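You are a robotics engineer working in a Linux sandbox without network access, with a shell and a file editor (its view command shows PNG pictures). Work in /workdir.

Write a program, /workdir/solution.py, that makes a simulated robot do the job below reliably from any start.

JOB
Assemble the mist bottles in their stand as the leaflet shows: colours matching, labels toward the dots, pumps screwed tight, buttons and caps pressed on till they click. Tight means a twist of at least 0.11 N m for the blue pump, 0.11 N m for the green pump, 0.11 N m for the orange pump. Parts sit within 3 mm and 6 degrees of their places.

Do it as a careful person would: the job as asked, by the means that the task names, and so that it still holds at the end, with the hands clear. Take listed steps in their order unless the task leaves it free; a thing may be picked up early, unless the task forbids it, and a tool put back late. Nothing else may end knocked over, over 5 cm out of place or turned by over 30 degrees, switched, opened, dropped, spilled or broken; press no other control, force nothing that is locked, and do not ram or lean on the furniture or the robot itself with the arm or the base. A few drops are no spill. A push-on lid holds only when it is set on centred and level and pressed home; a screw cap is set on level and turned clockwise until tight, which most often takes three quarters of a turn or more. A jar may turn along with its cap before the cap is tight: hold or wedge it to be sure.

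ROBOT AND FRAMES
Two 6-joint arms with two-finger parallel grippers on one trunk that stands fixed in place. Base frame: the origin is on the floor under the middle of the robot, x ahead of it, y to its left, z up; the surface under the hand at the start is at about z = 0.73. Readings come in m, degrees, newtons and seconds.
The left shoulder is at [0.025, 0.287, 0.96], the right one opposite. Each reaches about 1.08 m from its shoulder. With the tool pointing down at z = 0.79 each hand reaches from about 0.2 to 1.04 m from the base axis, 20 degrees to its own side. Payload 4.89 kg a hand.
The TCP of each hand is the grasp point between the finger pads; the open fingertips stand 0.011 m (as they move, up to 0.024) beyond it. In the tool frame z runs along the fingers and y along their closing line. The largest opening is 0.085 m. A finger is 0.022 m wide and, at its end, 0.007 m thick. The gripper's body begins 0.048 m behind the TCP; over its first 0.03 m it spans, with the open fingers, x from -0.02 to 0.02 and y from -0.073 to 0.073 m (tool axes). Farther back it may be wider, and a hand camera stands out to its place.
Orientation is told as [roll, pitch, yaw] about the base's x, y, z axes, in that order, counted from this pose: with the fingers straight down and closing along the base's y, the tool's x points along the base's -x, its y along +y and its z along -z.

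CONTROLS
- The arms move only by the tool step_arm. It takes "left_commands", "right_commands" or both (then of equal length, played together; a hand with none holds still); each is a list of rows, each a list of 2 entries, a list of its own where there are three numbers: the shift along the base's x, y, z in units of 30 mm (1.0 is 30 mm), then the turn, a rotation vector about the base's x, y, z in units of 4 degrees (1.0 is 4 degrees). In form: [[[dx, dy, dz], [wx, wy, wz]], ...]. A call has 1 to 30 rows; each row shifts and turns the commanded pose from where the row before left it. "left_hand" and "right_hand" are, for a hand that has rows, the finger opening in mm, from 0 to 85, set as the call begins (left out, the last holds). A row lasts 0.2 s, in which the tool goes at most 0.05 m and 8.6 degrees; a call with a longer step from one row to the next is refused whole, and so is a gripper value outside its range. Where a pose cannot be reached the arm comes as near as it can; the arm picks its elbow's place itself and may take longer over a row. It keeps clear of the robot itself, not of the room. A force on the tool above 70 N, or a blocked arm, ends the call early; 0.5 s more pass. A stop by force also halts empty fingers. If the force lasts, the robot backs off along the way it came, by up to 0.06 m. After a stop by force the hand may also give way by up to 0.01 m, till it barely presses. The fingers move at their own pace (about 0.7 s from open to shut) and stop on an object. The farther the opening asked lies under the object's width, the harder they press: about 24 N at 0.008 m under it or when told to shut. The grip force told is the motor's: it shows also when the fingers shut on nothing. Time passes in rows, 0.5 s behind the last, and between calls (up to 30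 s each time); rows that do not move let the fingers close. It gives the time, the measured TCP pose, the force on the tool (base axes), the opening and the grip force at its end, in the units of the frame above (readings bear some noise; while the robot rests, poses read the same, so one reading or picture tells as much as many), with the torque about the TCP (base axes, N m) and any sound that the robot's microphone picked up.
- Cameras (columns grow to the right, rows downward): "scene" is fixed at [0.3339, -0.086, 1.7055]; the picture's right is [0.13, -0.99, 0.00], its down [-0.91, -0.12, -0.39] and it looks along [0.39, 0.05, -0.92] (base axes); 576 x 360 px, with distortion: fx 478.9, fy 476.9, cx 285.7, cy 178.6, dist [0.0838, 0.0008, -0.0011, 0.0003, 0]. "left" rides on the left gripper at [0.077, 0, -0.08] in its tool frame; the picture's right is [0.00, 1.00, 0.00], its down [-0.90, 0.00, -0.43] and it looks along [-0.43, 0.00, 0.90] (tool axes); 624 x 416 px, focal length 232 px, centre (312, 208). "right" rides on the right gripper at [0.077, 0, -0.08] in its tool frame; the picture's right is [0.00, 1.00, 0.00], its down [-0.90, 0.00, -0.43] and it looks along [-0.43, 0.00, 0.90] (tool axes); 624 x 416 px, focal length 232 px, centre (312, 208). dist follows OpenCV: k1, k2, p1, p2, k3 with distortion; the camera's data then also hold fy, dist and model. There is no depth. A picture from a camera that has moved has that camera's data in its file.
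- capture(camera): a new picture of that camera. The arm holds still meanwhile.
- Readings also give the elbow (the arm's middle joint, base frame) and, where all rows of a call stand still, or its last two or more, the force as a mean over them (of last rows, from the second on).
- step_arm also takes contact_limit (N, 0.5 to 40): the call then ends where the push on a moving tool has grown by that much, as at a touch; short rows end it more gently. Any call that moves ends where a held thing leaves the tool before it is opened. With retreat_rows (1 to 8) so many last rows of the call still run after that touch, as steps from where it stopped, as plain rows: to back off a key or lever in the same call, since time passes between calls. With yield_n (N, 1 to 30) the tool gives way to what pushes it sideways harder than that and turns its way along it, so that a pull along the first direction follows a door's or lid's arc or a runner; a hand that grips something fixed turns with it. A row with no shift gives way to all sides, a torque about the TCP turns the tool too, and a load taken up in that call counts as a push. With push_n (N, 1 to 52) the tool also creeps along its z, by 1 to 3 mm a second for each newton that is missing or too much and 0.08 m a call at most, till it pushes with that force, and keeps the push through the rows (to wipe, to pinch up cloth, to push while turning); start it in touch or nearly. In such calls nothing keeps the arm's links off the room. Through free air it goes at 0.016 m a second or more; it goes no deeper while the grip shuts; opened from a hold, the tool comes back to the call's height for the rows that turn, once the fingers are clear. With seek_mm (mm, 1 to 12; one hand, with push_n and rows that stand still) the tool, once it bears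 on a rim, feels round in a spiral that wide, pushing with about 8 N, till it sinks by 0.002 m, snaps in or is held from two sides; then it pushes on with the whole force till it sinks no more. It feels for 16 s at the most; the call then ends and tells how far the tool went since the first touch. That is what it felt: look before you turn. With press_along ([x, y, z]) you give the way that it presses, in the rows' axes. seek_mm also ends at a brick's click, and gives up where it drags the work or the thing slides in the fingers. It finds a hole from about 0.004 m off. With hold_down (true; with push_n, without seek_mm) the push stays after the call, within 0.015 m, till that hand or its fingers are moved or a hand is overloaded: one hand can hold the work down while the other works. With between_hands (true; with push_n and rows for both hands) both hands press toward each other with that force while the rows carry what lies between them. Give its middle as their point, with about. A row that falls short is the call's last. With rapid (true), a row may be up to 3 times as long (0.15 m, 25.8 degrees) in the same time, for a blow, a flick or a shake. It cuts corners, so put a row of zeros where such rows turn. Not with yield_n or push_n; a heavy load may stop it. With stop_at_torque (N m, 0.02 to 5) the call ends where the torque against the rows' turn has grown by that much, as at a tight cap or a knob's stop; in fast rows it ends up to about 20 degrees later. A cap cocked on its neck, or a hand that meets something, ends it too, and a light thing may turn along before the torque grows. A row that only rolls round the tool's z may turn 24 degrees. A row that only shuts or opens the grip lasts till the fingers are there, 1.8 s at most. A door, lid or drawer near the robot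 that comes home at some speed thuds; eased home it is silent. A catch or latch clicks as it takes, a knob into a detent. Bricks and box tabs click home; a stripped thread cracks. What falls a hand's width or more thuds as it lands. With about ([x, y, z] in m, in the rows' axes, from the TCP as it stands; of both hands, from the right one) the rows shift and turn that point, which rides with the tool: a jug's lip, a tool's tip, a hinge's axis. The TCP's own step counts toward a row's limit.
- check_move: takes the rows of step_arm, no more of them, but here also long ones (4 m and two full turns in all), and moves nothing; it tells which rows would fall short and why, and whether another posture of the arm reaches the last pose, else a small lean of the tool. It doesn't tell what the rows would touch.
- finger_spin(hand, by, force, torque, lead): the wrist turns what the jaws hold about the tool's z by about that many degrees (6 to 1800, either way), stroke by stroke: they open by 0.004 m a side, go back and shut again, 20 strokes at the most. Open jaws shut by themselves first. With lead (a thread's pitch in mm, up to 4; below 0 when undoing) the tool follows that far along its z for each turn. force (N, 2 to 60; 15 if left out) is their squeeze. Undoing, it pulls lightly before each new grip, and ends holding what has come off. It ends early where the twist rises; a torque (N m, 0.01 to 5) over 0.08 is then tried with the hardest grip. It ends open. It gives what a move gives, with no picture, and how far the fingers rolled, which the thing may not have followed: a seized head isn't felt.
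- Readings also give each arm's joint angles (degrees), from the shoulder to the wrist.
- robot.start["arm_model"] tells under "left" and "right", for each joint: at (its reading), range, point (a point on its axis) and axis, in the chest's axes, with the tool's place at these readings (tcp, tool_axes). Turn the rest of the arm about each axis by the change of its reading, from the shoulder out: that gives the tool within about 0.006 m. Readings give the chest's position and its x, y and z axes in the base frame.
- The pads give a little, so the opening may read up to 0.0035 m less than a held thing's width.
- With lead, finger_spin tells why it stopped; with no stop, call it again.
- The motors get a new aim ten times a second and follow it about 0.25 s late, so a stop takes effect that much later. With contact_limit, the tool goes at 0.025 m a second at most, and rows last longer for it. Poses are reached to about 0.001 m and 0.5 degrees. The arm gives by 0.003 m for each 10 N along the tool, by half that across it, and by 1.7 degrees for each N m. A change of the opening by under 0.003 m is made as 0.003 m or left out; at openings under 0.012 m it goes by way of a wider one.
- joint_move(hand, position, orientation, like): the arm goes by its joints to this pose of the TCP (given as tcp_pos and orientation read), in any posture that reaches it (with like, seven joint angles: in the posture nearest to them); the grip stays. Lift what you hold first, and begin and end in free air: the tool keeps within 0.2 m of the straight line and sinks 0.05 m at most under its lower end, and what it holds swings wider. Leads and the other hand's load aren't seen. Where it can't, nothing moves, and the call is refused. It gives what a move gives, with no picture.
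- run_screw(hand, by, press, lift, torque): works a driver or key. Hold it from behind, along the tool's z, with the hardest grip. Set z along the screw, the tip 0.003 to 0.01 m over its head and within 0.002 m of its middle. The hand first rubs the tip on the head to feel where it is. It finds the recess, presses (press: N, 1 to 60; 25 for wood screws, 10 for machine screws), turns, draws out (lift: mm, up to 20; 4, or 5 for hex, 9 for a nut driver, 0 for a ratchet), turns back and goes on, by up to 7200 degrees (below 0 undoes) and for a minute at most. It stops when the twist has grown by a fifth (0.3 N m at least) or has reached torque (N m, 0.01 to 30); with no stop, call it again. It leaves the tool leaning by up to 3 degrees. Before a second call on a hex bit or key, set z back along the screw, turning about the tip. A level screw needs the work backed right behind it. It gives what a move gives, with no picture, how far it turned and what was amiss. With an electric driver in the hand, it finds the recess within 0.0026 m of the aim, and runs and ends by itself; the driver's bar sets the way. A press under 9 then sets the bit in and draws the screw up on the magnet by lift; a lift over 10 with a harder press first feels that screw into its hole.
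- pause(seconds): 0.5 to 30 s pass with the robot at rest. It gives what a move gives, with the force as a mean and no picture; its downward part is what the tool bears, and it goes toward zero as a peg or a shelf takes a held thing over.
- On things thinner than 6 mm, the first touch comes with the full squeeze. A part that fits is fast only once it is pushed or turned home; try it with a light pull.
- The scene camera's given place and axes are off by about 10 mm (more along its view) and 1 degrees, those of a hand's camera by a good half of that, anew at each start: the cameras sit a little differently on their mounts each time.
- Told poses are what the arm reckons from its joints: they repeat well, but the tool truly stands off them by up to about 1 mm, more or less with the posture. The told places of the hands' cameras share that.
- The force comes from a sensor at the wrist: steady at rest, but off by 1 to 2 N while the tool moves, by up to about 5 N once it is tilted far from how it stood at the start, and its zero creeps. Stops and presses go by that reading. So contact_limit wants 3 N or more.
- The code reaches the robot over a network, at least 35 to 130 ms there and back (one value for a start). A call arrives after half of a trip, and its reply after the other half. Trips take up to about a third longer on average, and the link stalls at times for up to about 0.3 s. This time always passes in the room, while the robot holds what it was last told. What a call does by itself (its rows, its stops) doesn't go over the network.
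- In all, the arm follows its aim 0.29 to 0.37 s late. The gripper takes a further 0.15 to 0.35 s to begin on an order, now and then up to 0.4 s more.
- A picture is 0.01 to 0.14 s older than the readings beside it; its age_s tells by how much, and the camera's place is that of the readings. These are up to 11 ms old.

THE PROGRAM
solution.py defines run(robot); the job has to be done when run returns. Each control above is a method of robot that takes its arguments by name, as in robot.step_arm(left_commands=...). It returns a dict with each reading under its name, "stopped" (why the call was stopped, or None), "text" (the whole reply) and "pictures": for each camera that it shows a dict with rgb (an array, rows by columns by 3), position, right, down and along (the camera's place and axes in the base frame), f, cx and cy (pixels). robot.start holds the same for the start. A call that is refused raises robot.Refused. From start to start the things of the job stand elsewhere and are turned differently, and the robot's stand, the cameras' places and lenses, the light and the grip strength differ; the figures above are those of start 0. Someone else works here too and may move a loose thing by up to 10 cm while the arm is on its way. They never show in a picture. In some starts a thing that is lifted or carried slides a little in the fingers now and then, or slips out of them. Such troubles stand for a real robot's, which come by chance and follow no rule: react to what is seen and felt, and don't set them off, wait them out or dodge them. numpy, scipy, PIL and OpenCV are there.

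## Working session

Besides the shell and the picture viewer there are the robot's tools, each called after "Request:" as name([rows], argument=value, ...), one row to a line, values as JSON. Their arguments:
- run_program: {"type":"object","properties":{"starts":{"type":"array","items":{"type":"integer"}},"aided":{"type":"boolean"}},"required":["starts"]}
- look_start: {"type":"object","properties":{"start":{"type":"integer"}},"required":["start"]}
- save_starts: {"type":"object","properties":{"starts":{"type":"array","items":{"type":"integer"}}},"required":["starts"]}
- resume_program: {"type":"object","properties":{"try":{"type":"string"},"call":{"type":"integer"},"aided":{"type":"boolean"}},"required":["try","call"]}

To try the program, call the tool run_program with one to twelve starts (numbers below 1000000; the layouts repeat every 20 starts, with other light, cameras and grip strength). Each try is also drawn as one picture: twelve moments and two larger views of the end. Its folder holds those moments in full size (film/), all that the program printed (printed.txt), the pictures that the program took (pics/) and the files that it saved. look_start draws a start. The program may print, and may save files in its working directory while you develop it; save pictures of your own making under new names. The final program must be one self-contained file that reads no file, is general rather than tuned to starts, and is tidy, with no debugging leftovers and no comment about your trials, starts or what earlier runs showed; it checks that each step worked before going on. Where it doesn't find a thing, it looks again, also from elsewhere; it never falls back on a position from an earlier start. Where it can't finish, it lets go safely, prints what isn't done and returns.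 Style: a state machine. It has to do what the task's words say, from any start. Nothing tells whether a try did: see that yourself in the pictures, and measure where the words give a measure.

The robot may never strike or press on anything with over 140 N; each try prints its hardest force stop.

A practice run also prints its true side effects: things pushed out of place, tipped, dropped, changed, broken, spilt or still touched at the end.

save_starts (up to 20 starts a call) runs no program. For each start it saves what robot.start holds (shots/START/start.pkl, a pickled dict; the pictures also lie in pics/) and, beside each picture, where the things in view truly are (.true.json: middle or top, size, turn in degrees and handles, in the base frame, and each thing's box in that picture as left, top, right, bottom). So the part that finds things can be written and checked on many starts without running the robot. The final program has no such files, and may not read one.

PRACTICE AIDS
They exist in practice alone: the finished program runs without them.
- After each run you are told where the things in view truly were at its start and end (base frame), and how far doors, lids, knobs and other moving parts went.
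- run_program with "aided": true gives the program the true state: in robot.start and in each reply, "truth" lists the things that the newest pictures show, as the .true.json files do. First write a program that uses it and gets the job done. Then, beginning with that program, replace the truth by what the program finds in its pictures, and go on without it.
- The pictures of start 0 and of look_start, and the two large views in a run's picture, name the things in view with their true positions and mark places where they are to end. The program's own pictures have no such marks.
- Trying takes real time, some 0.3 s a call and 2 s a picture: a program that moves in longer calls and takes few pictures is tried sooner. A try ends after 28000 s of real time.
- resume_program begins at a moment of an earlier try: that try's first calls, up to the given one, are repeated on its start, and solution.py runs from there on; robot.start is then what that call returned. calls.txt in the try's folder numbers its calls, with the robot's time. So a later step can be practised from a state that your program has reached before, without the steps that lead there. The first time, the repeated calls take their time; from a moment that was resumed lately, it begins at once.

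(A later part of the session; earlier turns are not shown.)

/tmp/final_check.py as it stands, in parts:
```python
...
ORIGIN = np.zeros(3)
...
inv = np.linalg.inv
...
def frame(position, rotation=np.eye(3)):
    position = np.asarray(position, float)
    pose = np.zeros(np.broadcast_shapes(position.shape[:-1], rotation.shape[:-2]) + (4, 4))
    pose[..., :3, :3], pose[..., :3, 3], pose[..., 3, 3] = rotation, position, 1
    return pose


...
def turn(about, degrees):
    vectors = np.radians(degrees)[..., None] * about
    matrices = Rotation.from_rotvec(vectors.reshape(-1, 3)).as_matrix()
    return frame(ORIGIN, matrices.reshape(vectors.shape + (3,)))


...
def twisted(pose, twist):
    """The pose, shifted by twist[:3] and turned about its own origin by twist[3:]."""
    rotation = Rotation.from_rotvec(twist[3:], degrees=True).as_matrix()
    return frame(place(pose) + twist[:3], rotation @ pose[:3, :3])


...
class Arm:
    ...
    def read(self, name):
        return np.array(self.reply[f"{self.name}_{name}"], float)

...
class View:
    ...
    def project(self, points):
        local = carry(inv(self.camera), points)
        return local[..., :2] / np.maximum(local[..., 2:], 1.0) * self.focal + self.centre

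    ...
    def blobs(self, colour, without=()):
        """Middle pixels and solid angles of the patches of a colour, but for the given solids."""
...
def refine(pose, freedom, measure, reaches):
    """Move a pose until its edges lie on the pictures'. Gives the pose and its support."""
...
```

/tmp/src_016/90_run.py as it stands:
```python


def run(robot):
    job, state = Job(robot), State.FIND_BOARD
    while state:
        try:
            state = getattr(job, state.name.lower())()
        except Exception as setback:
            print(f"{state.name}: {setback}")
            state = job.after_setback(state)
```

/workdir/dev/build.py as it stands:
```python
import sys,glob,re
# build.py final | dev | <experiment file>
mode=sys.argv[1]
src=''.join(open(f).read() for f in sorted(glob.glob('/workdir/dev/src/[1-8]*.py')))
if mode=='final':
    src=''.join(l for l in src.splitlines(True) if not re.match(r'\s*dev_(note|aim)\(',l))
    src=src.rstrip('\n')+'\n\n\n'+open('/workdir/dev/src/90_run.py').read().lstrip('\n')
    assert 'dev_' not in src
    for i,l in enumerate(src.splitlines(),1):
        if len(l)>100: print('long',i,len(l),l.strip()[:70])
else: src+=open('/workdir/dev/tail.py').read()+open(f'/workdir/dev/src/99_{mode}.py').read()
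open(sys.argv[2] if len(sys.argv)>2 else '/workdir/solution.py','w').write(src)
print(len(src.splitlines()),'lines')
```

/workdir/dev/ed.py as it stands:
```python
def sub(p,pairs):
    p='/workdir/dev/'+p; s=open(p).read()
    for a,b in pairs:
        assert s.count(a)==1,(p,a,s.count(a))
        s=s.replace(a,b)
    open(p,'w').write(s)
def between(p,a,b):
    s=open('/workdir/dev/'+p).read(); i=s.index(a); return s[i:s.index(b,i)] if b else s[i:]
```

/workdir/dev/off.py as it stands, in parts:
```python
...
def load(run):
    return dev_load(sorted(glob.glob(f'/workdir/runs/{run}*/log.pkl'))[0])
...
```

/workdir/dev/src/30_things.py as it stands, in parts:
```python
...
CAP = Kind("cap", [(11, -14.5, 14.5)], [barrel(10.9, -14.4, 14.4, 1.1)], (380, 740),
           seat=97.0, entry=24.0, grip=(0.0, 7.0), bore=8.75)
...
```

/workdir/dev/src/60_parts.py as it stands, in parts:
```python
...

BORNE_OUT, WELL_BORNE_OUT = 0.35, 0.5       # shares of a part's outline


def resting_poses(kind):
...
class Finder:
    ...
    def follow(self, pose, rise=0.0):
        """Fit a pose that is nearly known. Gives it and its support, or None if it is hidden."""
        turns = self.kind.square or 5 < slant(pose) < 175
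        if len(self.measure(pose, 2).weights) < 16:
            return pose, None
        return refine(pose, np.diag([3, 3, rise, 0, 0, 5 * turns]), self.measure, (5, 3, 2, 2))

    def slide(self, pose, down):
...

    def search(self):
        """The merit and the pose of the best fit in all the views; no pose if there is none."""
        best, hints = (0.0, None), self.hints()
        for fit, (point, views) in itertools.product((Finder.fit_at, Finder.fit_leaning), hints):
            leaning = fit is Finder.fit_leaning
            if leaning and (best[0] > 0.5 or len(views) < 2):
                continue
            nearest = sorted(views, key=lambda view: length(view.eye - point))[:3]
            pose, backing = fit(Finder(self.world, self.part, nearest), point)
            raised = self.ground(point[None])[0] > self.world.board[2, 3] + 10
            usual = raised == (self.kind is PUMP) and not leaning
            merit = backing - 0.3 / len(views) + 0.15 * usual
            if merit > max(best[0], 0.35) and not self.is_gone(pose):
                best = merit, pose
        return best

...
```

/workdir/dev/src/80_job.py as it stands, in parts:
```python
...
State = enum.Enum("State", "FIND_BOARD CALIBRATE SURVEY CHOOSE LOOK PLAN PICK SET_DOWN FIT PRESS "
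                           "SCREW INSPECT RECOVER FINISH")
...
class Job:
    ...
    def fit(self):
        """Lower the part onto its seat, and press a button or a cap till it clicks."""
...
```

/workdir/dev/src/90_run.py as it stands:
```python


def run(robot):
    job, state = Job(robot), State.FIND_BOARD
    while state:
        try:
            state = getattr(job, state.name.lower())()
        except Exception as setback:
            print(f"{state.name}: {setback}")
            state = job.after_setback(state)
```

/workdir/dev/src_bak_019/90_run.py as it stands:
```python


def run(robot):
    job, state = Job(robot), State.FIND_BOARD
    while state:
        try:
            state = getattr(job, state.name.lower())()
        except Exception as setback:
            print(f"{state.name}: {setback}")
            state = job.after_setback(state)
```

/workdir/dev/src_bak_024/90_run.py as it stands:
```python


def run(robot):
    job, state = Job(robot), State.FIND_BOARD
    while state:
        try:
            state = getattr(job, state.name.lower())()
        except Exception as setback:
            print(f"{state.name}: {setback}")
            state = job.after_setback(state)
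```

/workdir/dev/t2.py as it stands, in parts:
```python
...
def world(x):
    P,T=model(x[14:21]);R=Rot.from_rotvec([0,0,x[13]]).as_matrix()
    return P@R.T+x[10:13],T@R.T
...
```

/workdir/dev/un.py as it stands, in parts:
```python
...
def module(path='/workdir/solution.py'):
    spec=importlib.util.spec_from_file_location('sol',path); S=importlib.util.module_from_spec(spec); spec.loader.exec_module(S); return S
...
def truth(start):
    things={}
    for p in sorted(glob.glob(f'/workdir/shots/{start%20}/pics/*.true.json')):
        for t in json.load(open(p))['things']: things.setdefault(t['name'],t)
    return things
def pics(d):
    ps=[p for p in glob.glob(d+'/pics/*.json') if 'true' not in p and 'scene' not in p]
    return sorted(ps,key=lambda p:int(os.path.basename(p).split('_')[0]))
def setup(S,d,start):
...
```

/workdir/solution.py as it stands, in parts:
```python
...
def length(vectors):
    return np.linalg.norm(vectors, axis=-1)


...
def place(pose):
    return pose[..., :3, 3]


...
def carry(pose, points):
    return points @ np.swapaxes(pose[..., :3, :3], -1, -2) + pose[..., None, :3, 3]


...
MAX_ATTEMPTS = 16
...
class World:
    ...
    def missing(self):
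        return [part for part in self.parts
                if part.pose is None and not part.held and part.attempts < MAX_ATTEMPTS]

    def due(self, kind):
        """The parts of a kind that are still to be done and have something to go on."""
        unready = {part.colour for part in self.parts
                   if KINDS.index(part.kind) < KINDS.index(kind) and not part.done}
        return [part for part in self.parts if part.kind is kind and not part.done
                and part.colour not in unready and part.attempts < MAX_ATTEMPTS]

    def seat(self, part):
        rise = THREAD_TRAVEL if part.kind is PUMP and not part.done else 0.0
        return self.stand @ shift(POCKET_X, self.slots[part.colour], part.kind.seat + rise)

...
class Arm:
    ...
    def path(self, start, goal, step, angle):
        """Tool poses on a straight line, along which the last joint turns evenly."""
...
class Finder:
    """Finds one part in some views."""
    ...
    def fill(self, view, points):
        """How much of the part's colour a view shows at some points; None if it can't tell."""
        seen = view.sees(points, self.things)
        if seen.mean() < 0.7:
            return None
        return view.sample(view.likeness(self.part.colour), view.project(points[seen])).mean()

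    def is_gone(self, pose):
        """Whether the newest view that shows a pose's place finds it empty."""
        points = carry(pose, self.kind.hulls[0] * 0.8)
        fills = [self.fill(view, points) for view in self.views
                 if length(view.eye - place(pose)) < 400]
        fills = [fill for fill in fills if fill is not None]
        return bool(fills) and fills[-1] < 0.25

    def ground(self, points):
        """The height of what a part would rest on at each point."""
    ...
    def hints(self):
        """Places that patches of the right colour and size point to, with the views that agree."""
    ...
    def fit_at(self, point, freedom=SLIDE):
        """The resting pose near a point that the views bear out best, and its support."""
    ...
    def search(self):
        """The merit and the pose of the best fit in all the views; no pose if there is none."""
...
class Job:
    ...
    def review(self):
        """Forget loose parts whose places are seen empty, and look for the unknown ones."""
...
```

View /tmp/m.png

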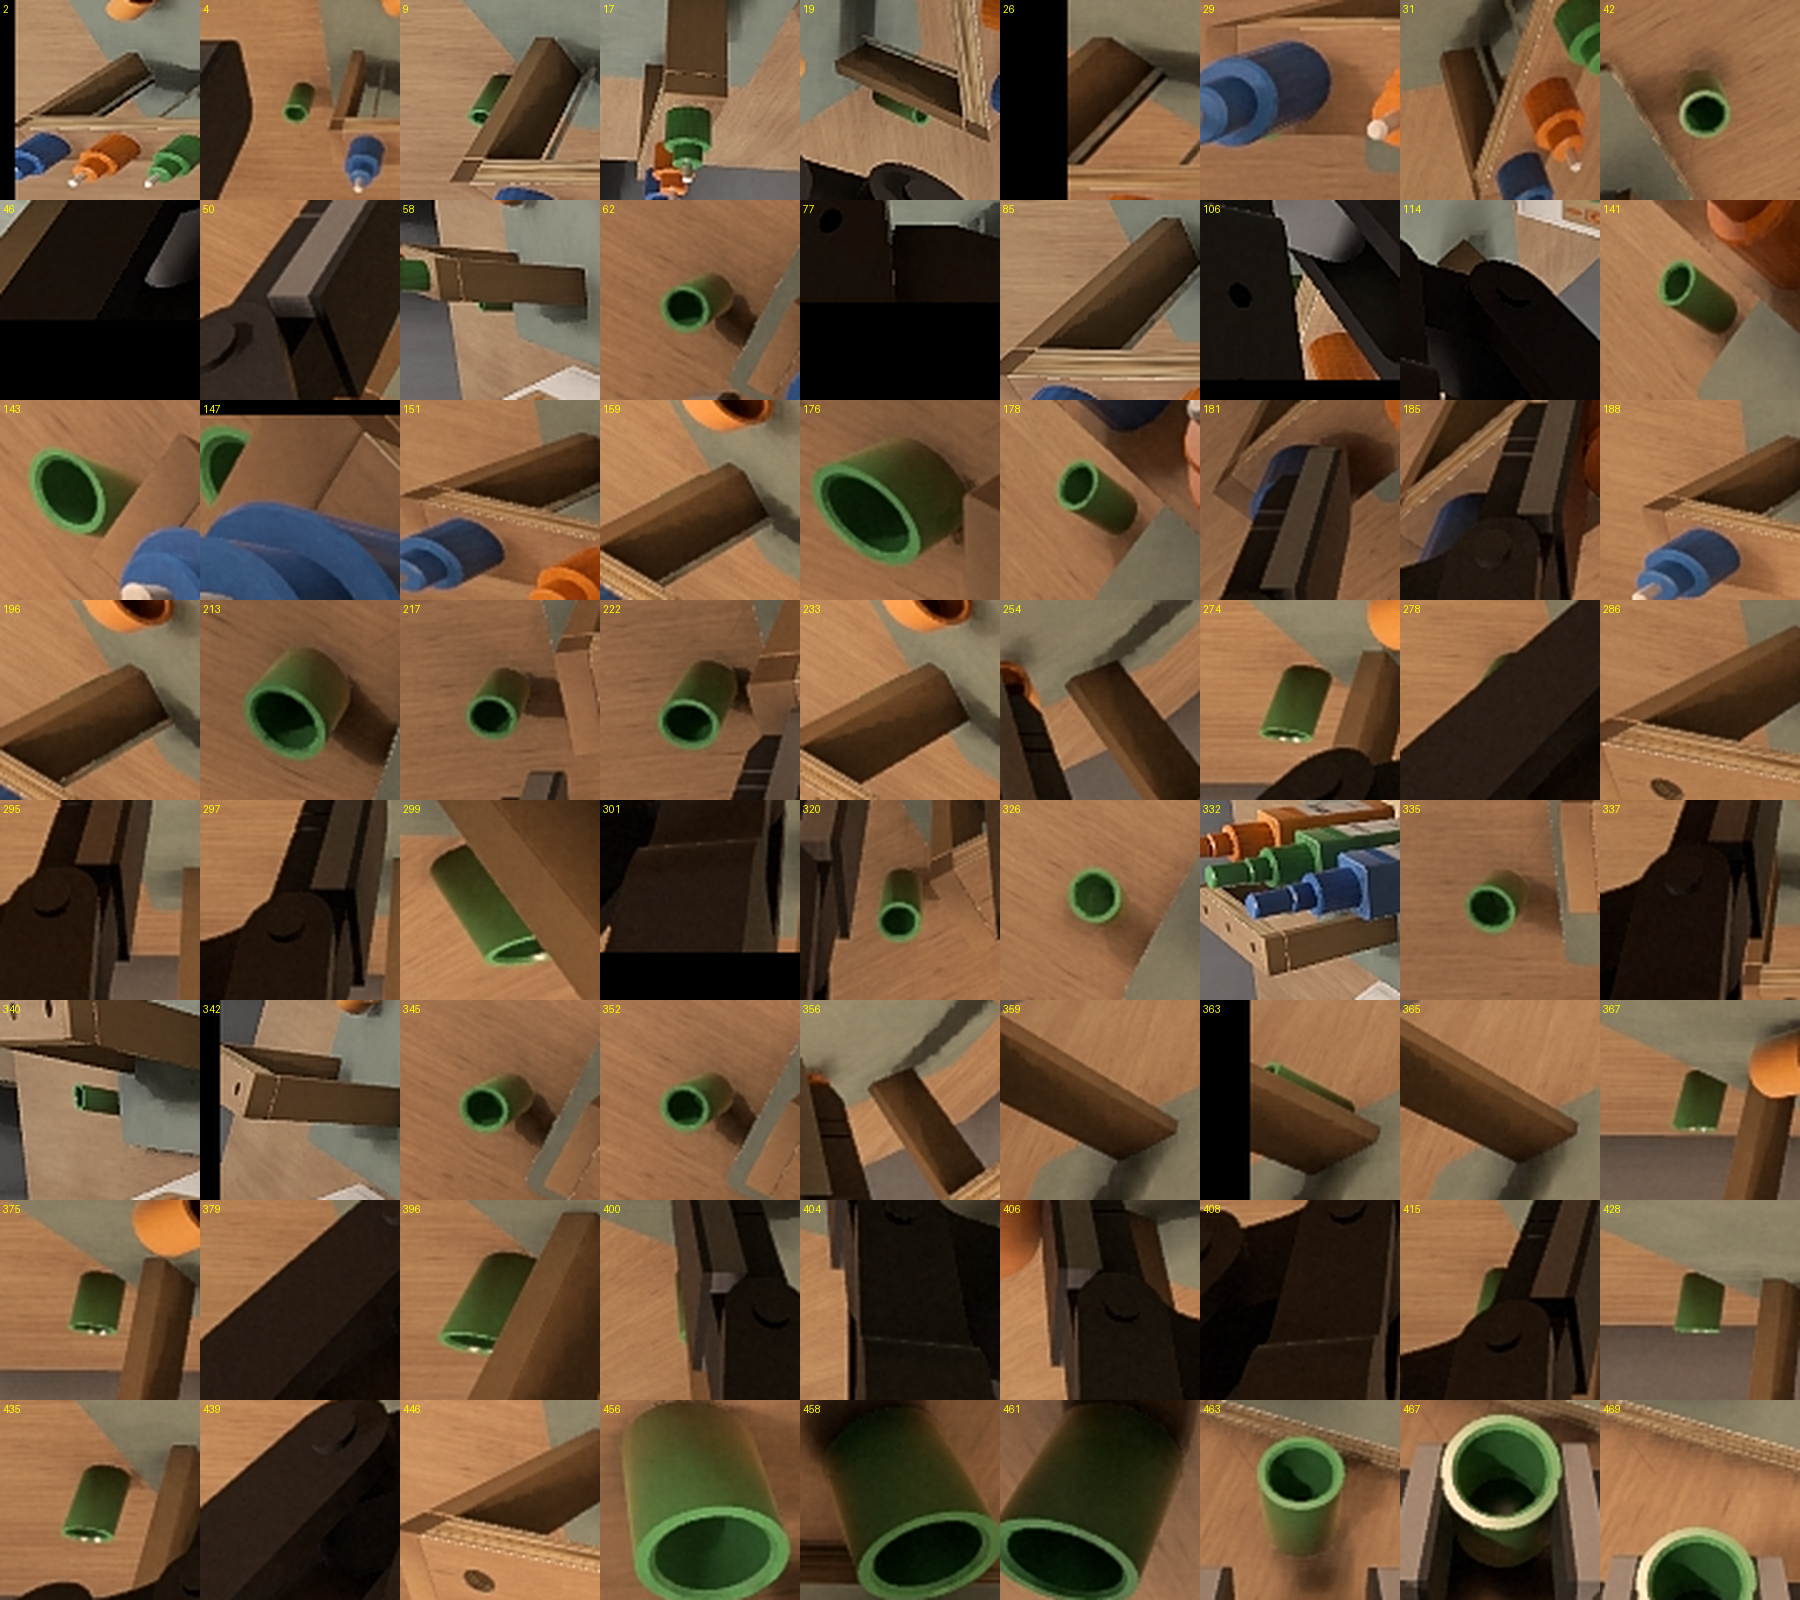

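```bash
cd /workdir/dev; cp -r src src_bak_036; cp /workdir/solution.py final_036.py; nproc; cat > tsearch.py <<'EOF'
from un import *
import re, multiprocessing as mp
S=module('/workdir/dev/final_036.py')
NAME={'bottle':'mist bottle','pump':'pump','button':'spray button','cap':'dust cap'}
def alltruth(s):
    T=truth(s)
    for p in sorted(glob.glob(f'/workdir/shots/{s%20+20}/pics/*.true.json')):
        for t in json.load(open(p))['things']: T.setdefault(t['name'],t)
    return T
def one(d):
    s=int(re.search(r'start(\d+)',d).group(1))
    job,view,T=setup(S,d,s); w=job.world; T=alltruth(s)
    ps=[p for p in pics(d) if int(os.path.basename(p).split('_')[0])>0]
    # pictures up to the first close look at a bottle
    n=14
    while n<26:
        j=json.load(open(ps[n]))
        if j['position'][2]<0.95: break
        n+=1
    job.views=[view(p) for p in ps[:n]]
    job.review()
    out=[]
    for part in w.parts:
        t=T.get(part.colour+' '+NAME[part.kind.name])
        if t is None: continue
        c=np.array(t['centre'])*1000
        keep=part.pose
        f=S.Finder(w,part,job.views)
        rows=[]
        for point,views in f.hints():
            nearest=sorted(views,key=lambda v:S.length(v.eye-point))[:3]
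            g=S.Finder(w,part,nearest)
            pose,b=g.fit_at(point)
            raised=f.ground(point[None])[0]>w.board[2,3]+10
            merit=b-0.3/len(views)+0.15*(raised==(part.kind is S.PUMP))
            fills=[g.fill(v,S.carry(pose,part.kind.hulls[0]*0.8)) for v in nearest]
            fills=[x for x in fills if x is not None]
            true=S.length((S.place(pose)-c)[:2])<25
            rows.append((s,part.name,bool(true),round(merit,2),round(b,2),len(views),round(float(np.mean(fills)),2) if fills else -1,bool(f.is_gone(pose)),S.place(pose).round().tolist(),n))
        if not any(r[2] for r in rows): rows.append((s,part.name,True,-1,-1,0,-1,False,c.tolist(),n))
        out+=rows
    return out
if __name__=='__main__':
    ds=sorted(glob.glob('/workdir/runs/03[56]_start*'))
    with mp.Pool(4) as P: R=sum(P.map(one,ds),[])
    pickle.dump(R,open('/tmp/search.pkl','wb'))
    best={}
    for r in R:
        if r[2] and not r[7] and (r[:2] not in best or r[3]>best[r[:2]][3]): best[r[:2]]=r
    print('weakest true'); [print(r) for r in sorted(best.values(),key=lambda r:r[3])[:16]]
    F=[r for r in R if not r[2] and not r[7]]
    print('false',len(F),[(t,sum(r[3]>t for r in F)) for t in (.35,.3,.25,.2,.15,.1)]); [print(r) for r in sorted(F,key=lambda r:-r[3])[:16]]
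EOF
OMP_NUM_THREADS=1 timeout 550 python tsearch.py
```

```text
2
weakest true
(106, 'green cap', True, np.float64(0.19), np.float64(0.34), 1, 0.55, False, [780.0, -403.0, 744.0], 17)
(116, 'blue button', True, np.float64(0.2), np.float64(0.35), 1, -1, False, [817.0, -412.0, 737.0], 14)
(103, 'green cap', True, np.float64(0.37), np.float64(0.26), 7, 0.36, False, [486.0, -140.0, 741.0], 14)
(113, 'orange cap', True, np.float64(0.37), np.float64(0.37), 2, 0.76, False, [749.0, -359.0, 753.0], 14)
(123, 'green cap', True, np.float64(0.42), np.float64(0.31), 7, 0.64, False, [489.0, -137.0, 744.0], 14)
(104, 'green cap', True, np.float64(0.47), np.float64(0.4), 4, 0.37, False, [715.0, -314.0, 741.0], 14)
(100, 'blue cap', True, np.float64(0.49), np.float64(0.49), 2, 0.67, False, [560.0, -362.0, 741.0], 15)
(119, 'orange cap', True, np.float64(0.52), np.float64(0.47), 3, 0.74, False, [810.0, -173.0, 753.0], 14)
(111, 'orange button', True, np.float64(0.55), np.float64(0.55), 2, 0.69, False, [744.0, -249.0, 749.0], 15)
(109, 'green cap', True, np.float64(0.56), np.float64(0.56), 2, 0.68, False, [844.0, -287.0, 741.0], 14)
(104, 'orange bottle', True, np.float64(0.57), np.float64(0.49), 4, 0.67, False, [417.0, 245.0, 748.0], 14)
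(105, 'orange cap', True, np.float64(0.58), np.float64(0.49), 5, 0.81, False, [628.0, -235.0, 753.0], 14)
(107, 'blue cap', True, np.float64(0.59), np.float64(0.59), 2, 0.96, False, [795.0, -221.0, 753.0], 14)
(117, 'green button', True, np.float64(0.6), np.float64(0.55), 3, 0.65, False, [520.0, -338.0, 737.0], 14)
(100, 'green bottle', True, np.float64(0.61), np.float64(0.5), 7, 0.92, False, [850.0, 142.0, 788.0], 15)
(119, 'green bottle', True, np.float64(0.61), np.float64(0.51), 6, 0.96, False, [778.0, 122.0, 788.0], 14)
false 162 [(0.35, np.int64(23)), (0.3, np.int64(31)), (0.25, np.int64(54)), (0.2, np.int64(74)), (0.15, np.int64(106)), (0.1, np.int64(135))]
(104, 'orange bottle', False, np.float64(0.71), np.float64(0.66), 3, -1, False, [447.0, 240.0, 776.0], 14)
(116, 'orange bottle', False, np.float64(0.66), np.float64(0.81), 1, -1, False, [771.0, 292.0, 776.0], 14)
(103, 'blue button', False, np.float64(0.63), np.float64(0.78), 1, 0.97, False, [834.0, -254.0, 737.0], 14)
(111, 'blue bottle', False, np.float64(0.62), np.float64(0.77), 1, -1, False, [696.0, 330.0, 776.0], 15)
(102, 'blue bottle', False, np.float64(0.58), np.float64(0.58), 2, 0.94, False, [586.0, 270.0, 776.0], 14)
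(108, 'orange bottle', False, np.float64(0.54), np.float64(0.69), 1, 0.96, False, [752.0, 281.0, 776.0], 14)
(104, 'orange cap', False, np.float64(0.51), np.float64(0.51), 2, 0.92, False, [391.0, 238.0, 741.0], 14)
(109, 'orange bottle', False, np.float64(0.5), np.float64(0.45), 3, 0.7, False, [462.0, 188.0, 776.0], 14)
(110, 'green bottle', False, np.float64(0.47), np.float64(0.47), 2, 0.87, False, [808.0, 153.0, 788.0], 14)
(102, 'green bottle', False, np.float64(0.46), np.float64(0.61), 1, 1.0, False, [730.0, 169.0, 760.0], 14)
(123, 'orange bottle', False, np.float64(0.44), np.float64(0.59), 1, 0.98, False, [754.0, 340.0, 760.0], 14)
(118, 'green cap', False, np.float64(0.43), np.float64(0.58), 1, 0.87, False, [662.0, -340.0, 741.0], 14)
(104, 'blue cap', False, np.float64(0.41), np.float64(0.41), 2, 0.77, False, [528.0, -277.0, 741.0], 14)
(120, 'blue bottle', False, np.float64(0.41), np.float64(0.41), 2, 0.94, False, [737.0, 300.0, 760.0], 14)
(120, 'blue cap', False, np.float64(0.41), np.float64(0.41), 2, 0.61, False, [570.0, -339.0, 753.0], 14)
(111, 'orange bottle', False, np.float64(0.39), np.float64(0.39), 2, 0.95, False, [442.0, 86.0, 776.0], 15)
```

```bash
cd /workdir/dev; cat > tyaw.py <<'EOF'
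from un import *
import re
from scipy.spatial.transform import Rotation
S=module('/workdir/dev/final_036.py')
rows=[]
for d in sorted(glob.glob('/workdir/runs/0[23][0-9]_start*')):
    if int(d.split('/')[-1][:3]) not in (20,24,33,34,35,36): continue
    s=int(re.search(r'start(\d+)',d).group(1)); T=truth(s); seen=set()
    for p in pics(d):
        if int(os.path.basename(p).split('_')[0])>140: break
        j=json.load(open(p))
        told=S.frame(1000*np.array(j['position']),Rotation.from_matrix(np.c_[j['right'],j['down'],j['along']]).as_matrix())
        tool=told@S.inv(S.CAMERA)
        for n,t in T.items():
            if 'mist bottle' in n and n.split()[0] in S.COLOURS and t['tilt']==0 and n not in seen:
                loc=S.carry(S.inv(tool),(np.array(t['centre'])*1000+(0,0,25))[None])[0]
                if abs(loc[1])<4 and abs(loc[0])<15 and 40<loc[2]<80 and abs(tool[2,1])<0.03:
                    seen.add(n)
                    e=(np.degrees(np.arctan2(tool[1,1],tool[0,1]))-t['yaw']+45)%90-45
                    rows.append((round(abs(e),1),d[-12:],n,os.path.basename(p),loc.round(1).tolist()))
rows.sort(reverse=True)
print(len(rows),np.percentile([r[0] for r in rows],[50,90,95,99]))
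for r in rows[:10]: print(r)
EOF
python tyaw.py; grep -n "PLAY\b" src/*.py | head; grep -n "def plan" -A62 src/70_planning.py
```

```text
203 [ 3.     8.06   9.    12.372]
(np.float64(14.6), '035_start100', 'green mist bottle', '073_left.json', [0.0, 0.0, 57.9])
(np.float64(14.5), '035_start100', 'blue mist bottle', '046_left.json', [-0.3, 1.1, 59.9])
(np.float64(12.4), '036_start114', 'blue mist bottle', '096_left.json', [-0.4, -1.5, 58.3])
(np.float64(11.0), '/034_start76', 'green mist bottle', '052_right.json', [-1.0, -0.7, 55.7])
(np.float64(10.7), '/033_start63', 'blue mist bottle', '073_left.json', [1.9, -1.6, 60.1])
(np.float64(10.3), '035_start111', 'blue mist bottle', '096_left.json', [-0.3, -2.0, 61.3])
(np.float64(9.9), '/034_start71', 'orange mist bottle', '054_left.json', [-1.1, -0.5, 57.8])
(np.float64(9.7), '036_start119', 'orange mist bottle', '050_left.json', [-1.0, -1.0, 58.9])
(np.float64(9.4), '/024_start53', 'blue mist bottle', '051_left.json', [1.2, -0.7, 59.0])
(np.float64(9.3), '036_start121', 'green mist bottle', '072_right.json', [1.1, -2.5, 57.7])
src/70_planning.py:6:PLAY = 10.0         # by which the jaws open wider than a part
src/70_planning.py:7:TIGHT_PLAY = 6.0    # the same where there is little room
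src/70_planning.py:29:        self.play = TIGHT_PLAY if failures else PLAY
src/70_planning.py:123:        gaps = self.room(tools, ways, width + PLAY, [part], column)
src/70_planning.py:155:        ways, opening = [ORIGIN, -fingers * APPROACH], 2 * part.kind.radius + PLAY
src/70_planning.py:168:        gaps = self.room(tools, ways, width + PLAY, [part], extra=hold @ part.kind.boxes)
src/70_planning.py:220:        hand = corners(np.concatenate([finger_boxes(width + PLAY), HOUSING]))
src/80_job.py:80:        arm.set_jaws(self.plan_made.width + PLAY)
src/80_job.py:510:        arm.set_jaws(2 * PUMP.radius + PLAY)
src/80_job.py:534:        self.go(goal @ shift(0, 0, -APPROACH), width + PLAY, settle=1)
228:    def plan(self, part, aside=False):
229-        """The best way to take a part and to go on with it, or None."""
230-        for across in (True, False) if part.kind.bore else (True,):
231-            tools, costs, width = self.grasps(part, across)
232-            holds = inv(tools) @ part.pose
233-            for extra, pitches in self.endings(part, holds, width) if len(tools) else ():
234-                if pitches is not None or not aside:
235-                    plan = self.best_plan(part, tools, width, costs + extra, pitches)
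236-                    if plan:
237-                        return plan
238-        return None
239-
240-    def best_plan(self, part, tools, width, costs, pitches):
241-        draw = PUMP.entry if part.kind is PUMP and slant(part.pose) <= 20 else APPROACH
242-        useful = np.isfinite(costs).any(0)
243-        ways = [-axis(tools[useful]) * back for back in np.linspace(0, draw, 4)]
244-        gaps = np.full(len(tools), -1.0)
245-        opening = width + self.play
246-        gaps[useful] = self.room(tools[useful], ways, opening, [part], self.world.beneath(part))
247-        costs = np.where(gaps > self.margin, costs + 0.4 * (10 - gaps).clip(0), np.inf)
248-        plans, ends = [], {}
249-        for flat in np.argsort(costs, None)[:np.isfinite(costs).sum()]:
250-            option, k = np.unravel_index(flat, costs.shape)
251-            hold = inv(tools[k]) @ part.pose
252-            key = (option, *hold[:3, (0 if part.kind.square else 2):].round(1).ravel())
253-            if key not in ends:
254-                ends[key] = (self.seat_tool(part, hold, width) if pitches is None
255-                             else self.rest_tool(part, hold, width, pitches[option, k]))
256-            if ends[key]:
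257-                plan = Plan(hold, width, opening, draw, pitches is None)
258-                plans.append((costs[option, k] + ends[key][1], plan))
259-            if len(plans) == 4 or len(ends) > 40:
260-                break
261-        return min(plans, key=lambda plan: plan[0])[1] if plans else None
262-
263-    def resting_place(self, part, hold, width):
264-        """The most useful pose in which a part that is held so can be set down, or None."""
265-        for costs, pitches in self.endings(part, hold[None], width):
266-            for option in np.nonzero(np.isfinite(costs[:, 0]))[0] if pitches is not None else ():
267-                end = self.rest_tool(part, hold, width, pitches[option, 0])
268-                if end:
269-                    return end[0] @ hold
270-        return None
271-
272-    def bracing_tools(self):
273-        """Tool poses, the best first, in which the fingertips press on the stand's front strip."""
274-        world, other = self.world, self.other
275-        x, y, yaw, pitch, spin = np.array(list(itertools.product(
276-            (-32, -28), np.arange(-77.5, 78, 15.5), (-40, -20, 0, 20, 40), (-55, -45, -35),
277-            (0, 180)))).T
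278-        tools = world.stand @ tool_pose(np.c_[x, y, 0 * x], yaw, pitch) @ turn(Z, spin)
279-        tools = tools @ shift(np.where(spin, 11, -11), 0, -fingertip(BRACING_OPENING))
280-        stand = world.stand @ STAND[None]
281-        gaps = self.room(frame(2 * Z) @ tools, [ORIGIN, 25 * Z, 25 * Z - axis(tools) * APPROACH],
282-                         BRACING_OPENING, [], stand)
283-        swept = other.body(other.aim @ turn(Z, np.arange(0, 360, 30.0)), FULL_OPENING)[:, :-4]
284-        apart = clearance(self.arm.body(tools, BRACING_OPENING), swept.reshape(-1, 4, 4))
285-        overhang = 17 * np.abs(np.sin(np.radians(yaw))) - x - STAND_HALF[0]
286-        costs = (np.abs(self.arm.spin(tools)) / 200 + np.abs(yaw) / 60 + np.abs(y) / 60
287-                 + 0.3 * (8 - gaps).clip(0) + 0.05 * (40 - apart))
288-        keep = (gaps > THING_MARGIN) & (apart > 12) & (overhang < -2)
289-        return tools[keep][np.argsort(costs[keep])]
290-
```

```bash
cd /workdir/dev; cat > tyaw2.py <<'EOF'
from un import *
import re, multiprocessing as mp
from scipy.spatial.transform import Rotation
S=module('/workdir/dev/final_036.py')
def one(d):
    rows=[]
    s=int(re.search(r'start(\d+)',d).group(1)); seen=set()
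    try: job,view,T=setup(S,d,s)
    except Exception as e: print(d,e); return []
    w=job.world
    for p in pics(d):
        if int(os.path.basename(p).split('_')[0])>140: break
        j=json.load(open(p))
        told=S.frame(1000*np.array(j['position']),Rotation.from_matrix(np.c_[j['right'],j['down'],j['along']]).as_matrix())
        tool=told@S.inv(S.CAMERA)
        for n,t in T.items():
            if 'mist bottle' in n and n.split()[0] in S.COLOURS and t['tilt']==0 and n not in seen:
                c=np.array(t['centre'])*1000
                loc=S.carry(S.inv(tool),(c+(0,0,25))[None])[0]
                if abs(loc[1])<4 and abs(loc[0])<15 and 40<loc[2]<80 and abs(tool[2,1])<0.03:
                    seen.add(n)
                    e0=(np.degrees(np.arctan2(tool[1,1],tool[0,1]))-t['yaw']+45)%90-45
                    part=[q for q in w.parts if q.name==n.split()[0]+' bottle'][0]
                    f=S.Finder(w,part,[view(p,45)])
                    base=S.frame(c-(0,0,7)-loc[1]*tool[:3,1])
                    err=lambda q:(np.degrees(np.arctan2(q[1,0],q[0,0]))-t['yaw']+45)%90-45
                    F=np.diag([3,3,0,0,0,5.])
                    for extra in (0,-10,10):
                        if abs(e0+extra)>16: continue
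                        fits=[S.refine(base@S.turn(S.Z,t['yaw']+e0+extra+a),F,f.measure,(5,3,2,2)) for a in (0.,-9.,9.)]
                        b=max(fits,key=lambda x:x[1])
                        rows.append((d[-12:],n,extra,e0+extra,err(fits[0][0]),fits[0][1],err(b[0]),b[1]))
    return rows
if __name__=='__main__':
    ds=sorted(glob.glob('/workdir/runs/03[3456]_start*'))
    with mp.Pool(2) as P: R=sum(P.map(one,ds),[])
    for name,Q in (('real',[r for r in R if r[2]==0]),('shifted',[r for r in R if r[2]])):
        A=np.array([r[3:] for r in Q])
        print(name,len(A))
        for lab,i in (('start',0),('single',1),('multi',3)):
            print(' ',lab,np.percentile(np.abs(A[:,i]),[50,90,99,100]).round(1),'' if not i else ('low backing',int((A[:,i+1]<.35).sum()),np.percentile(A[:,i+1],[0,5,50]).round(2)))
        for r in sorted(Q,key=lambda r:-max(abs(r[4]),abs(r[6])))[:6]: print('   ',r[:3],np.round(r[3:],2))
EOF
OMP_NUM_THREADS=1 timeout 550 python tyaw2.py
```

```text
real 134
  start [ 2.8  8.4 13.8 14.6] 
  single [0.4 1.8 4.5 7.4] ('low backing', 0, array([0.36, 0.48, 0.68]))
  multi [0.5 1.7 2.6 3.4] ('low backing', 0, array([0.43, 0.51, 0.69]))
    ('036_start112', 'orange mist bottle', 0) [9.01 7.44 0.47 1.83 0.49]
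    ('036_start114', 'blue mist bottle', 0) [-12.39  -4.86   0.41  -0.73   0.52]
    ('036_start119', 'orange mist bottle', 0) [-9.67 -3.83  0.36 -0.09  0.43]
    ('035_start111', 'blue mist bottle', 0) [-10.29  -3.43   0.48  -3.43   0.48]
    ('035_start111', 'orange mist bottle', 0) [-9.01 -3.36  0.5  -1.98  0.53]
    ('/033_start68', 'orange mist bottle', 0) [ 6.51  3.25  0.47 -0.31  0.49]
shifted 237
  start [ 9.7 13.5 15.3 15.5] 
  single [ 1.2  4.1 10.4 12.5] ('low backing', 1, array([0.35, 0.45, 0.66]))
  multi [0.4 1.6 2.5 3.3] ('low backing', 0, array([0.42, 0.53, 0.69]))
    ('/034_start59', 'orange mist bottle', -10) [-12.85 -12.48   0.4   -0.67   0.67]
    ('/033_start59', 'orange mist bottle', -10) [ -9.94 -11.24   0.39  -0.75   0.62]
    ('/034_start71', 'green mist bottle', 10) [12.4  10.48  0.38  2.01  0.54]
    ('035_start111', 'green mist bottle', 10) [10.06 10.3   0.39 -1.69  0.59]
    ('/033_start67', 'orange mist bottle', -10) [-14.3   -9.29   0.45  -0.66   0.59]
    ('036_start112', 'green mist bottle', 10) [14.47  9.08  0.49 -0.14  0.61]
```

```bash
cd /workdir/dev; python - <<'EOF'
from ed import sub
sub('src/60_parts.py',[
("""BORNE_OUT, WELL_BORNE_OUT = 0.35, 0.5       # shares of a part's outline
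""","""BORNE_OUT, WELL_BORNE_OUT = 0.35, 0.5       # shares of a part's outline
FAIR_FIND, FAINT_FIND = 0.35, 0.15          # merits of a find
"""),
("""        return refine(pose, np.diag([3, 3, rise, 0, 0, 5 * turns]), self.measure, (5, 3, 2, 2))
""","""        freedom = np.diag([3, 3, rise, 0, 0, 5 * turns])
        fits = [refine(twisted(pose, np.r_[ORIGIN, yaw * Z]), freedom, self.measure, (5, 3, 2, 2))
                for yaw in ((0, -9, 9) if self.kind.square else (0,))]
        return max(fits, key=lambda fit: fit[1])
"""),
("""    def search(self):
        \"\"\"The merit and the pose of the best fit in all the views; no pose if there is none.\"\"\"
        best, hints = (0.0, None), self.hints()
""","""    def search(self, least):
        \"\"\"The merit and the pose of the best fit in all the views; no pose if none has enough.\"\"\"
        best, hints = (least, None), self.hints()
"""),
("if merit > max(best[0], 0.35) and not self.is_gone(pose):","if merit > best[0] and not self.is_gone(pose):"),
])
EOF
grep -n "def review" -A22 src/80_job.py; grep -n "was not found" -B3 -A7 src/80_job.py; grep -n "\.search(" src/*.py
```

```text
113:    def review(self):
114-        """Forget loose parts whose places are seen empty, and look for the unknown ones."""
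115-        world = self.world
116-        for part in world.parts:
117-            if part.pose is not None and not part.mounted:
118-                if Finder(world, part, self.views[-1:]).is_gone(part.pose):
119-                    part.pose = None
120-        for kinds, colour in itertools.product(([BOTTLE], [PUMP, CAP, BUTTON]), COLOURS):
121-            finds = {part: Finder(world, part, self.views).search() for part in world.missing()
122-                     if part.kind in kinds and part.colour == colour}
123-            taken = []
124-            for part in sorted(finds, key=lambda part: -finds[part][0]):
125-                pose = finds[part][1]
126-                if pose is not None and any(length(place(pose) - other) < 60 for other in taken):
127-                    pose = Finder(world, part, self.views).search()[1]
128-                if pose is not None:
129-                    part.pose, part.last_place = pose, place(pose)
130-                    taken.append(place(pose))
131-
132-    def locate_stand(self):
133-        """Measure the stand from the front; if it has been moved, look for it."""
134-        world, earlier = self.world, []
135-        target, front = place(world.stand), world.stand[:3, :3] @ unit(Z - 1.2 * X)
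288-                odds[length(cells - target) < 60] = 0
289-            self.review()
290-        for part in world.missing():
291:            print(f"The {part.name} was not found.")
292-            part.attempts += MAX_ATTEMPTS // 3 + 1
293-            if part.last_place is not None and part in world.due(part.kind):
294-                part.pose = world.seat(part)      # to be looked for there, too
295-        return State.CHOOSE
296-
297-    def choose(self):
298-        """Take up the next part in the leaflet's order."""
src/80_job.py:121:            finds = {part: Finder(world, part, self.views).search() for part in world.missing()
src/80_job.py:127:                    pose = Finder(world, part, self.views).search()[1]
```

```bash
cd /workdir/dev; python - <<'EOF'
from ed import sub
sub('src/80_job.py',[
("    def review(self):\n","    def review(self, least=FAIR_FIND):\n"),
("""            finds = {part: Finder(world, part, self.views).search() for part in world.missing()
                     if part.kind in kinds and part.colour == colour}
""","""            finds = {part: Finder(world, part, self.views).search(least) for part in world.missing()
                     if part.kind in kinds and part.colour == colour}
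"""),
("pose = Finder(world, part, self.views).search()[1]","pose = Finder(world, part, self.views).search(least)[1]"),
("""        for part in world.missing():
            print(f"The {part.name} was not found.")
            part.attempts += MAX_ATTEMPTS // 3 + 1
            if part.last_place is not None and part in world.due(part.kind):
                part.pose = world.seat(part)      # to be looked for there, too
        return State.CHOOSE
""","""        # What is still missing gets a close look on its seat, or else where it shows faintly.
        for part in world.missing():
            if part in world.due(part.kind):
                print(f"The {part.name} was not found.")
                part.attempts += 2
                if part.last_place is not None:
                    part.pose, part.last_place = world.seat(part), None
        self.review(FAINT_FIND)
        return State.CHOOSE
"""),
])
EOF
grep -n "last_place" src/[1-8]*.py; python build.py final && python lint.py /workdir/solution.py; awk 'length>100' /workdir/solution.py; diff final_036.py /workdir/solution.py
cat > t106b.py <<'EOF'
from un import *
S=module(); d='/workdir/runs/035_start106'
job,view,T=setup(S,d,106); w=job.world
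ps=[p for p in pics(d) if 0<int(os.path.basename(p).split('_')[0])<=77]
job.views=[view(p) for p in ps][-25:]
job.review(); print('missing',[p.name for p in w.missing()])
job.review(S.FAINT_FIND); print('missing',[p.name for p in w.missing()], [S.place(p.pose).round() for p in w.parts if p.name=='green cap'])
EOF
python t106b.py
```

```text
src/30_things.py:87:        self.last_place = None
src/70_planning.py:139:        away = length((spots - part.last_place)[:, :2])
src/80_job.py:82:        part.held, part.pose, part.last_place = False, pose, place(pose)
src/80_job.py:129:                    part.pose, part.last_place = pose, place(pose)
src/80_job.py:268:            if part.last_place is None:
src/80_job.py:270:            return 0.05 + np.exp(-(length((cells - part.last_place)[..., :2]) / 130) ** 2)
src/80_job.py:295:                if part.last_place is not None:
src/80_job.py:296:                    part.pose, part.last_place = world.seat(part), None
src/80_job.py:340:            part.pose, part.last_place = pose, place(pose)
src/80_job.py:583:            part.pose, part.last_place = pose, place(part.pose)
src/80_job.py:602:            arm.load, part.held, part.last_place = None, False, here
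2039 lines
unused top []
tool_pose shadows {'pitch', 'roll', 'yaw'}
measured shadows {'pitch', 'roll', 'yaw'}
move UNDEFINED {'opening', 'step', 'settle'}
follow shadows {'yaw'}
rest_tool shadows {'pitch'}
endings shadows {'pitch'}
bracing_tools shadows {'pitch', 'yaw'}
calibrate shadows {'pitch', 'roll', 'yaw'}
attrs never read set()
868a869
> FAIR_FIND, FAINT_FIND = 0.35, 0.15          # merits of a find
1008c1009,1012
<         return refine(pose, np.diag([3, 3, rise, 0, 0, 5 * turns]), self.measure, (5, 3, 2, 2))
---
>         freedom = np.diag([3, 3, rise, 0, 0, 5 * turns])
>         fits = [refine(twisted(pose, np.r_[ORIGIN, yaw * Z]), freedom, self.measure, (5, 3, 2, 2))
>                 for yaw in ((0, -9, 9) if self.kind.square else (0,))]
>         return max(fits, key=lambda fit: fit[1])
1032,1034c1036,1038
<     def search(self):
<         """The merit and the pose of the best fit in all the views; no pose if there is none."""
<         best, hints = (0.0, None), self.hints()
---
>     def search(self, least):
>         """The merit and the pose of the best fit in all the views; no pose if none has enough."""
>         best, hints = (least, None), self.hints()
1044c1048
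<             if merit > max(best[0], 0.35) and not self.is_gone(pose):
---
>             if merit > best[0] and not self.is_gone(pose):
1513c1517
<     def review(self):
---
>     def review(self, least=FAIR_FIND):
1521c1525
<             finds = {part: Finder(world, part, self.views).search() for part in world.missing()
---
>             finds = {part: Finder(world, part, self.views).search(least) for part in world.missing()
1527c1531
<                     pose = Finder(world, part, self.views).search()[1]
---
>                     pose = Finder(world, part, self.views).search(least)[1]
1685a1690
>         # What is still missing gets a close look on its seat, or else where it shows faintly.
1687,1690c1692,1697
<             print(f"The {part.name} was not found.")
<             part.attempts += MAX_ATTEMPTS // 3 + 1
<             if part.last_place is not None and part in world.due(part.kind):
<                 part.pose = world.seat(part)      # to be looked for there, too
---
>             if part in world.due(part.kind):
>                 print(f"The {part.name} was not found.")
>                 part.attempts += 2
>                 if part.last_place is not None:
>                     part.pose, part.last_place = world.seat(part), None
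>         self.review(FAINT_FIND)
missing ['green cap']
missing [] [array([ 588., -192.,  753.])]
```

```bash
cd /workdir/dev; cat >> t106b.py <<'EOF'
for p in w.parts:
    if p.colour=='green': print(p.name,S.place(p.pose).round())
part=[p for p in w.parts if p.name=='green cap'][0]; part.pose=None
names=[os.path.basename(p)[:3] for p in ps][-25:]
f=S.Finder(w,part,job.views)
for point,views in f.hints():
    nearest=sorted(views,key=lambda v:S.length(v.eye-point))[:3]
    pose,b=S.Finder(w,part,nearest).fit_at(point)
    print(point.round(),[names[job.views.index(v)] for v in views],round(b,2),S.place(pose).round(),f.is_gone(pose))
P=np.array([791,-408,744.5])
for n in ('042','062'):
    v=job.views[names.index(n)]
    m,a=v.blobs('green',f.alike); u=v.project(P[None])[0]
    k=S.length(m-u).argmin(); print(n,u.round(1),m[k].round(1),'area',a[k]*S.length(v.eye-P)**2,S.CAP.areas)
EOF
python t106b.py; grep -n "def same_colour" -A8 src/30_things.py
```

```text
missing ['green cap']
missing [] [array([ 588., -192.,  753.])]
green bottle [794. 150. 788.]
green pump [ 750. -220.  839.]
green button [ 802. -415.  737.]
green cap [ 588. -192.  753.]
[ 585. -188.  753.] ['004', '009', '019', '022', '026', '036', '039', '062', '064', '073'] 0.13 [ 588. -192.  753.] False
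[ 783. -406.  741.] ['042'] 0.34 [ 793. -409.  741.] False
042 [332.3 173.9] [333.7 179.1] area 318.1385374190719 (380, 740)
062 [199.1 229.1] [335.6 377.2] area 41.608911780209446 (380, 740)
171:    def same_colour(self, part):
172-        """Corner points of the other known things in the colour of a part."""
173-        hulls = [carry(other.pose, hull) for other in self.parts for hull in other.kind.hulls
174-                 if other is not part and other.colour == part.colour and other.pose is not None]
175-        dot = self.stand @ shift(DOT_X, self.slots[part.colour], 0)
176-        return hulls + [carry(dot, ring(DOT_RADIUS, 0))]
177-
178-
```

```bash
cd /workdir/dev; python - <<'EOF'
s=open('t106b.py').read()
s=s.replace("""job.views=[view(p) for p in ps][-25:]
job.review(); print""","""job.views=[view(p) for p in ps[:14]]
job.review()
for p in ps[14:]:
    job.views=job.views[-24:]+[view(p)]; job.review()
print""")
open('t106b.py','w').write(s)
EOF
python t106b.py
```

```text
missing ['green cap']
missing [] [array([ 588., -192.,  753.])]
green bottle [795. 151. 788.]
green pump [ 750. -220.  839.]
green button [ 802. -415.  737.]
green cap [ 588. -192.  753.]
[ 585. -188.  753.] ['004', '009', '019', '022', '026', '036', '039', '062', '064', '073'] 0.13 [ 588. -192.  753.] False
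[ 783. -406.  741.] ['042'] 0.34 [ 793. -409.  741.] False
042 [332.3 173.9] [333.7 179.1] area 318.1385374190719 (380, 740)
062 [199.1 229.1] [335.6 377.2] area 41.608911780209446 (380, 740)
```

```bash
cd /workdir/dev; cat > t106c.py <<'EOF'
from un import *
S=module(); d='/workdir/runs/035_start106'
job,view,T=setup(S,d,106); w=job.world
num=lambda p:int(os.path.basename(p).split('_')[0])
ps=[p for p in pics(d) if 0<num(p)<=77]
G={p.kind.name:p for p in w.parts if p.colour=='green'}
def show(tag): print(tag,{k:None if p.pose is None else S.place(p.pose).round().tolist() for k,p in G.items() if k in('button','cap')})
def cands(part):
    f=S.Finder(w,part,job.views)
    for point,views in f.hints():
        nearest=sorted(views,key=lambda v:S.length(v.eye-point))[:3]
        pose,b=S.Finder(w,part,nearest).fit_at(point)
        print('    ',part.name,point.round(),len(views),round(b,2),S.place(pose).round(),f.is_gone(pose))
job.views=[view(p) for p in ps[:14]]
job.review(); show(14)
for p in ps[14:]:
    job.views=job.views[-24:]+[view(p)]; job.review(); show(num(p))
print('second survey, all else in the stand')
for p in w.parts:
    if p.kind is not S.CAP: p.done=p.mounted=True; p.pose=w.seat(p)
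G['cap'].pose=None; job.views=[]
for p in pics(d):
    if 318<=num(p)<=379:
        job.views.append(view(p)); job.review(); show(num(p))
        if num(p) in (326,335,345,352,359): cands(G['cap'])
        if G['cap'].pose is not None: break
EOF
python t106c.py
```

```text
14 {'button': [583.0, -186.0, 749.0], 'cap': None}
42 {'button': [583.0, -186.0, 749.0], 'cap': None}
46 {'button': [583.0, -186.0, 749.0], 'cap': None}
50 {'button': [583.0, -186.0, 749.0], 'cap': None}
54 {'button': [583.0, -186.0, 749.0], 'cap': None}
58 {'button': [583.0, -186.0, 749.0], 'cap': None}
62 {'button': [583.0, -186.0, 749.0], 'cap': None}
64 {'button': [583.0, -186.0, 749.0], 'cap': None}
68 {'button': [583.0, -186.0, 749.0], 'cap': None}
71 {'button': [583.0, -186.0, 749.0], 'cap': None}
73 {'button': [583.0, -186.0, 749.0], 'cap': None}
77 {'button': [802.0, -415.0, 737.0], 'cap': None}
second survey, all else in the stand
318 {'button': [625.0, -50.0, 877.0], 'cap': None}
320 {'button': [625.0, -50.0, 877.0], 'cap': None}
323 {'button': [625.0, -50.0, 877.0], 'cap': None}
326 {'button': [625.0, -50.0, 877.0], 'cap': None}
     green cap [ 790. -412.  741.] 1 0.36 [ 792. -415.  744.] False
329 {'button': [625.0, -50.0, 877.0], 'cap': None}
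332 {'button': [625.0, -50.0, 877.0], 'cap': None}
335 {'button': [625.0, -50.0, 877.0], 'cap': None}
     green cap [ 791. -411.  746.] 2 0.31 [ 789. -406.  744.] False
337 {'button': [625.0, -50.0, 877.0], 'cap': None}
340 {'button': [625.0, -50.0, 877.0], 'cap': None}
342 {'button': [625.0, -50.0, 877.0], 'cap': None}
345 {'button': [625.0, -50.0, 877.0], 'cap': None}
     green cap [ 794. -412.  746.] 3 0.23 [ 789. -416.  741.] False
349 {'button': [625.0, -50.0, 877.0], 'cap': None}
352 {'button': [625.0, -50.0, 877.0], 'cap': [797.0, -413.0, 738.0]}
     green cap [ 794. -412.  746.] 4 0.24 [ 789. -416.  741.] False
```

```bash
cd /workdir/dev; sed -i 's/<=77\]/<=64]/' t106b.py; python t106b.py | head -3; python build.py final; wc -l /workdir/solution.py
```

```text
missing ['green cap']
missing [] [array([ 788., -409.,  741.])]
green bottle [795. 151. 788.]
2039 lines
2039 /workdir/solution.py
```

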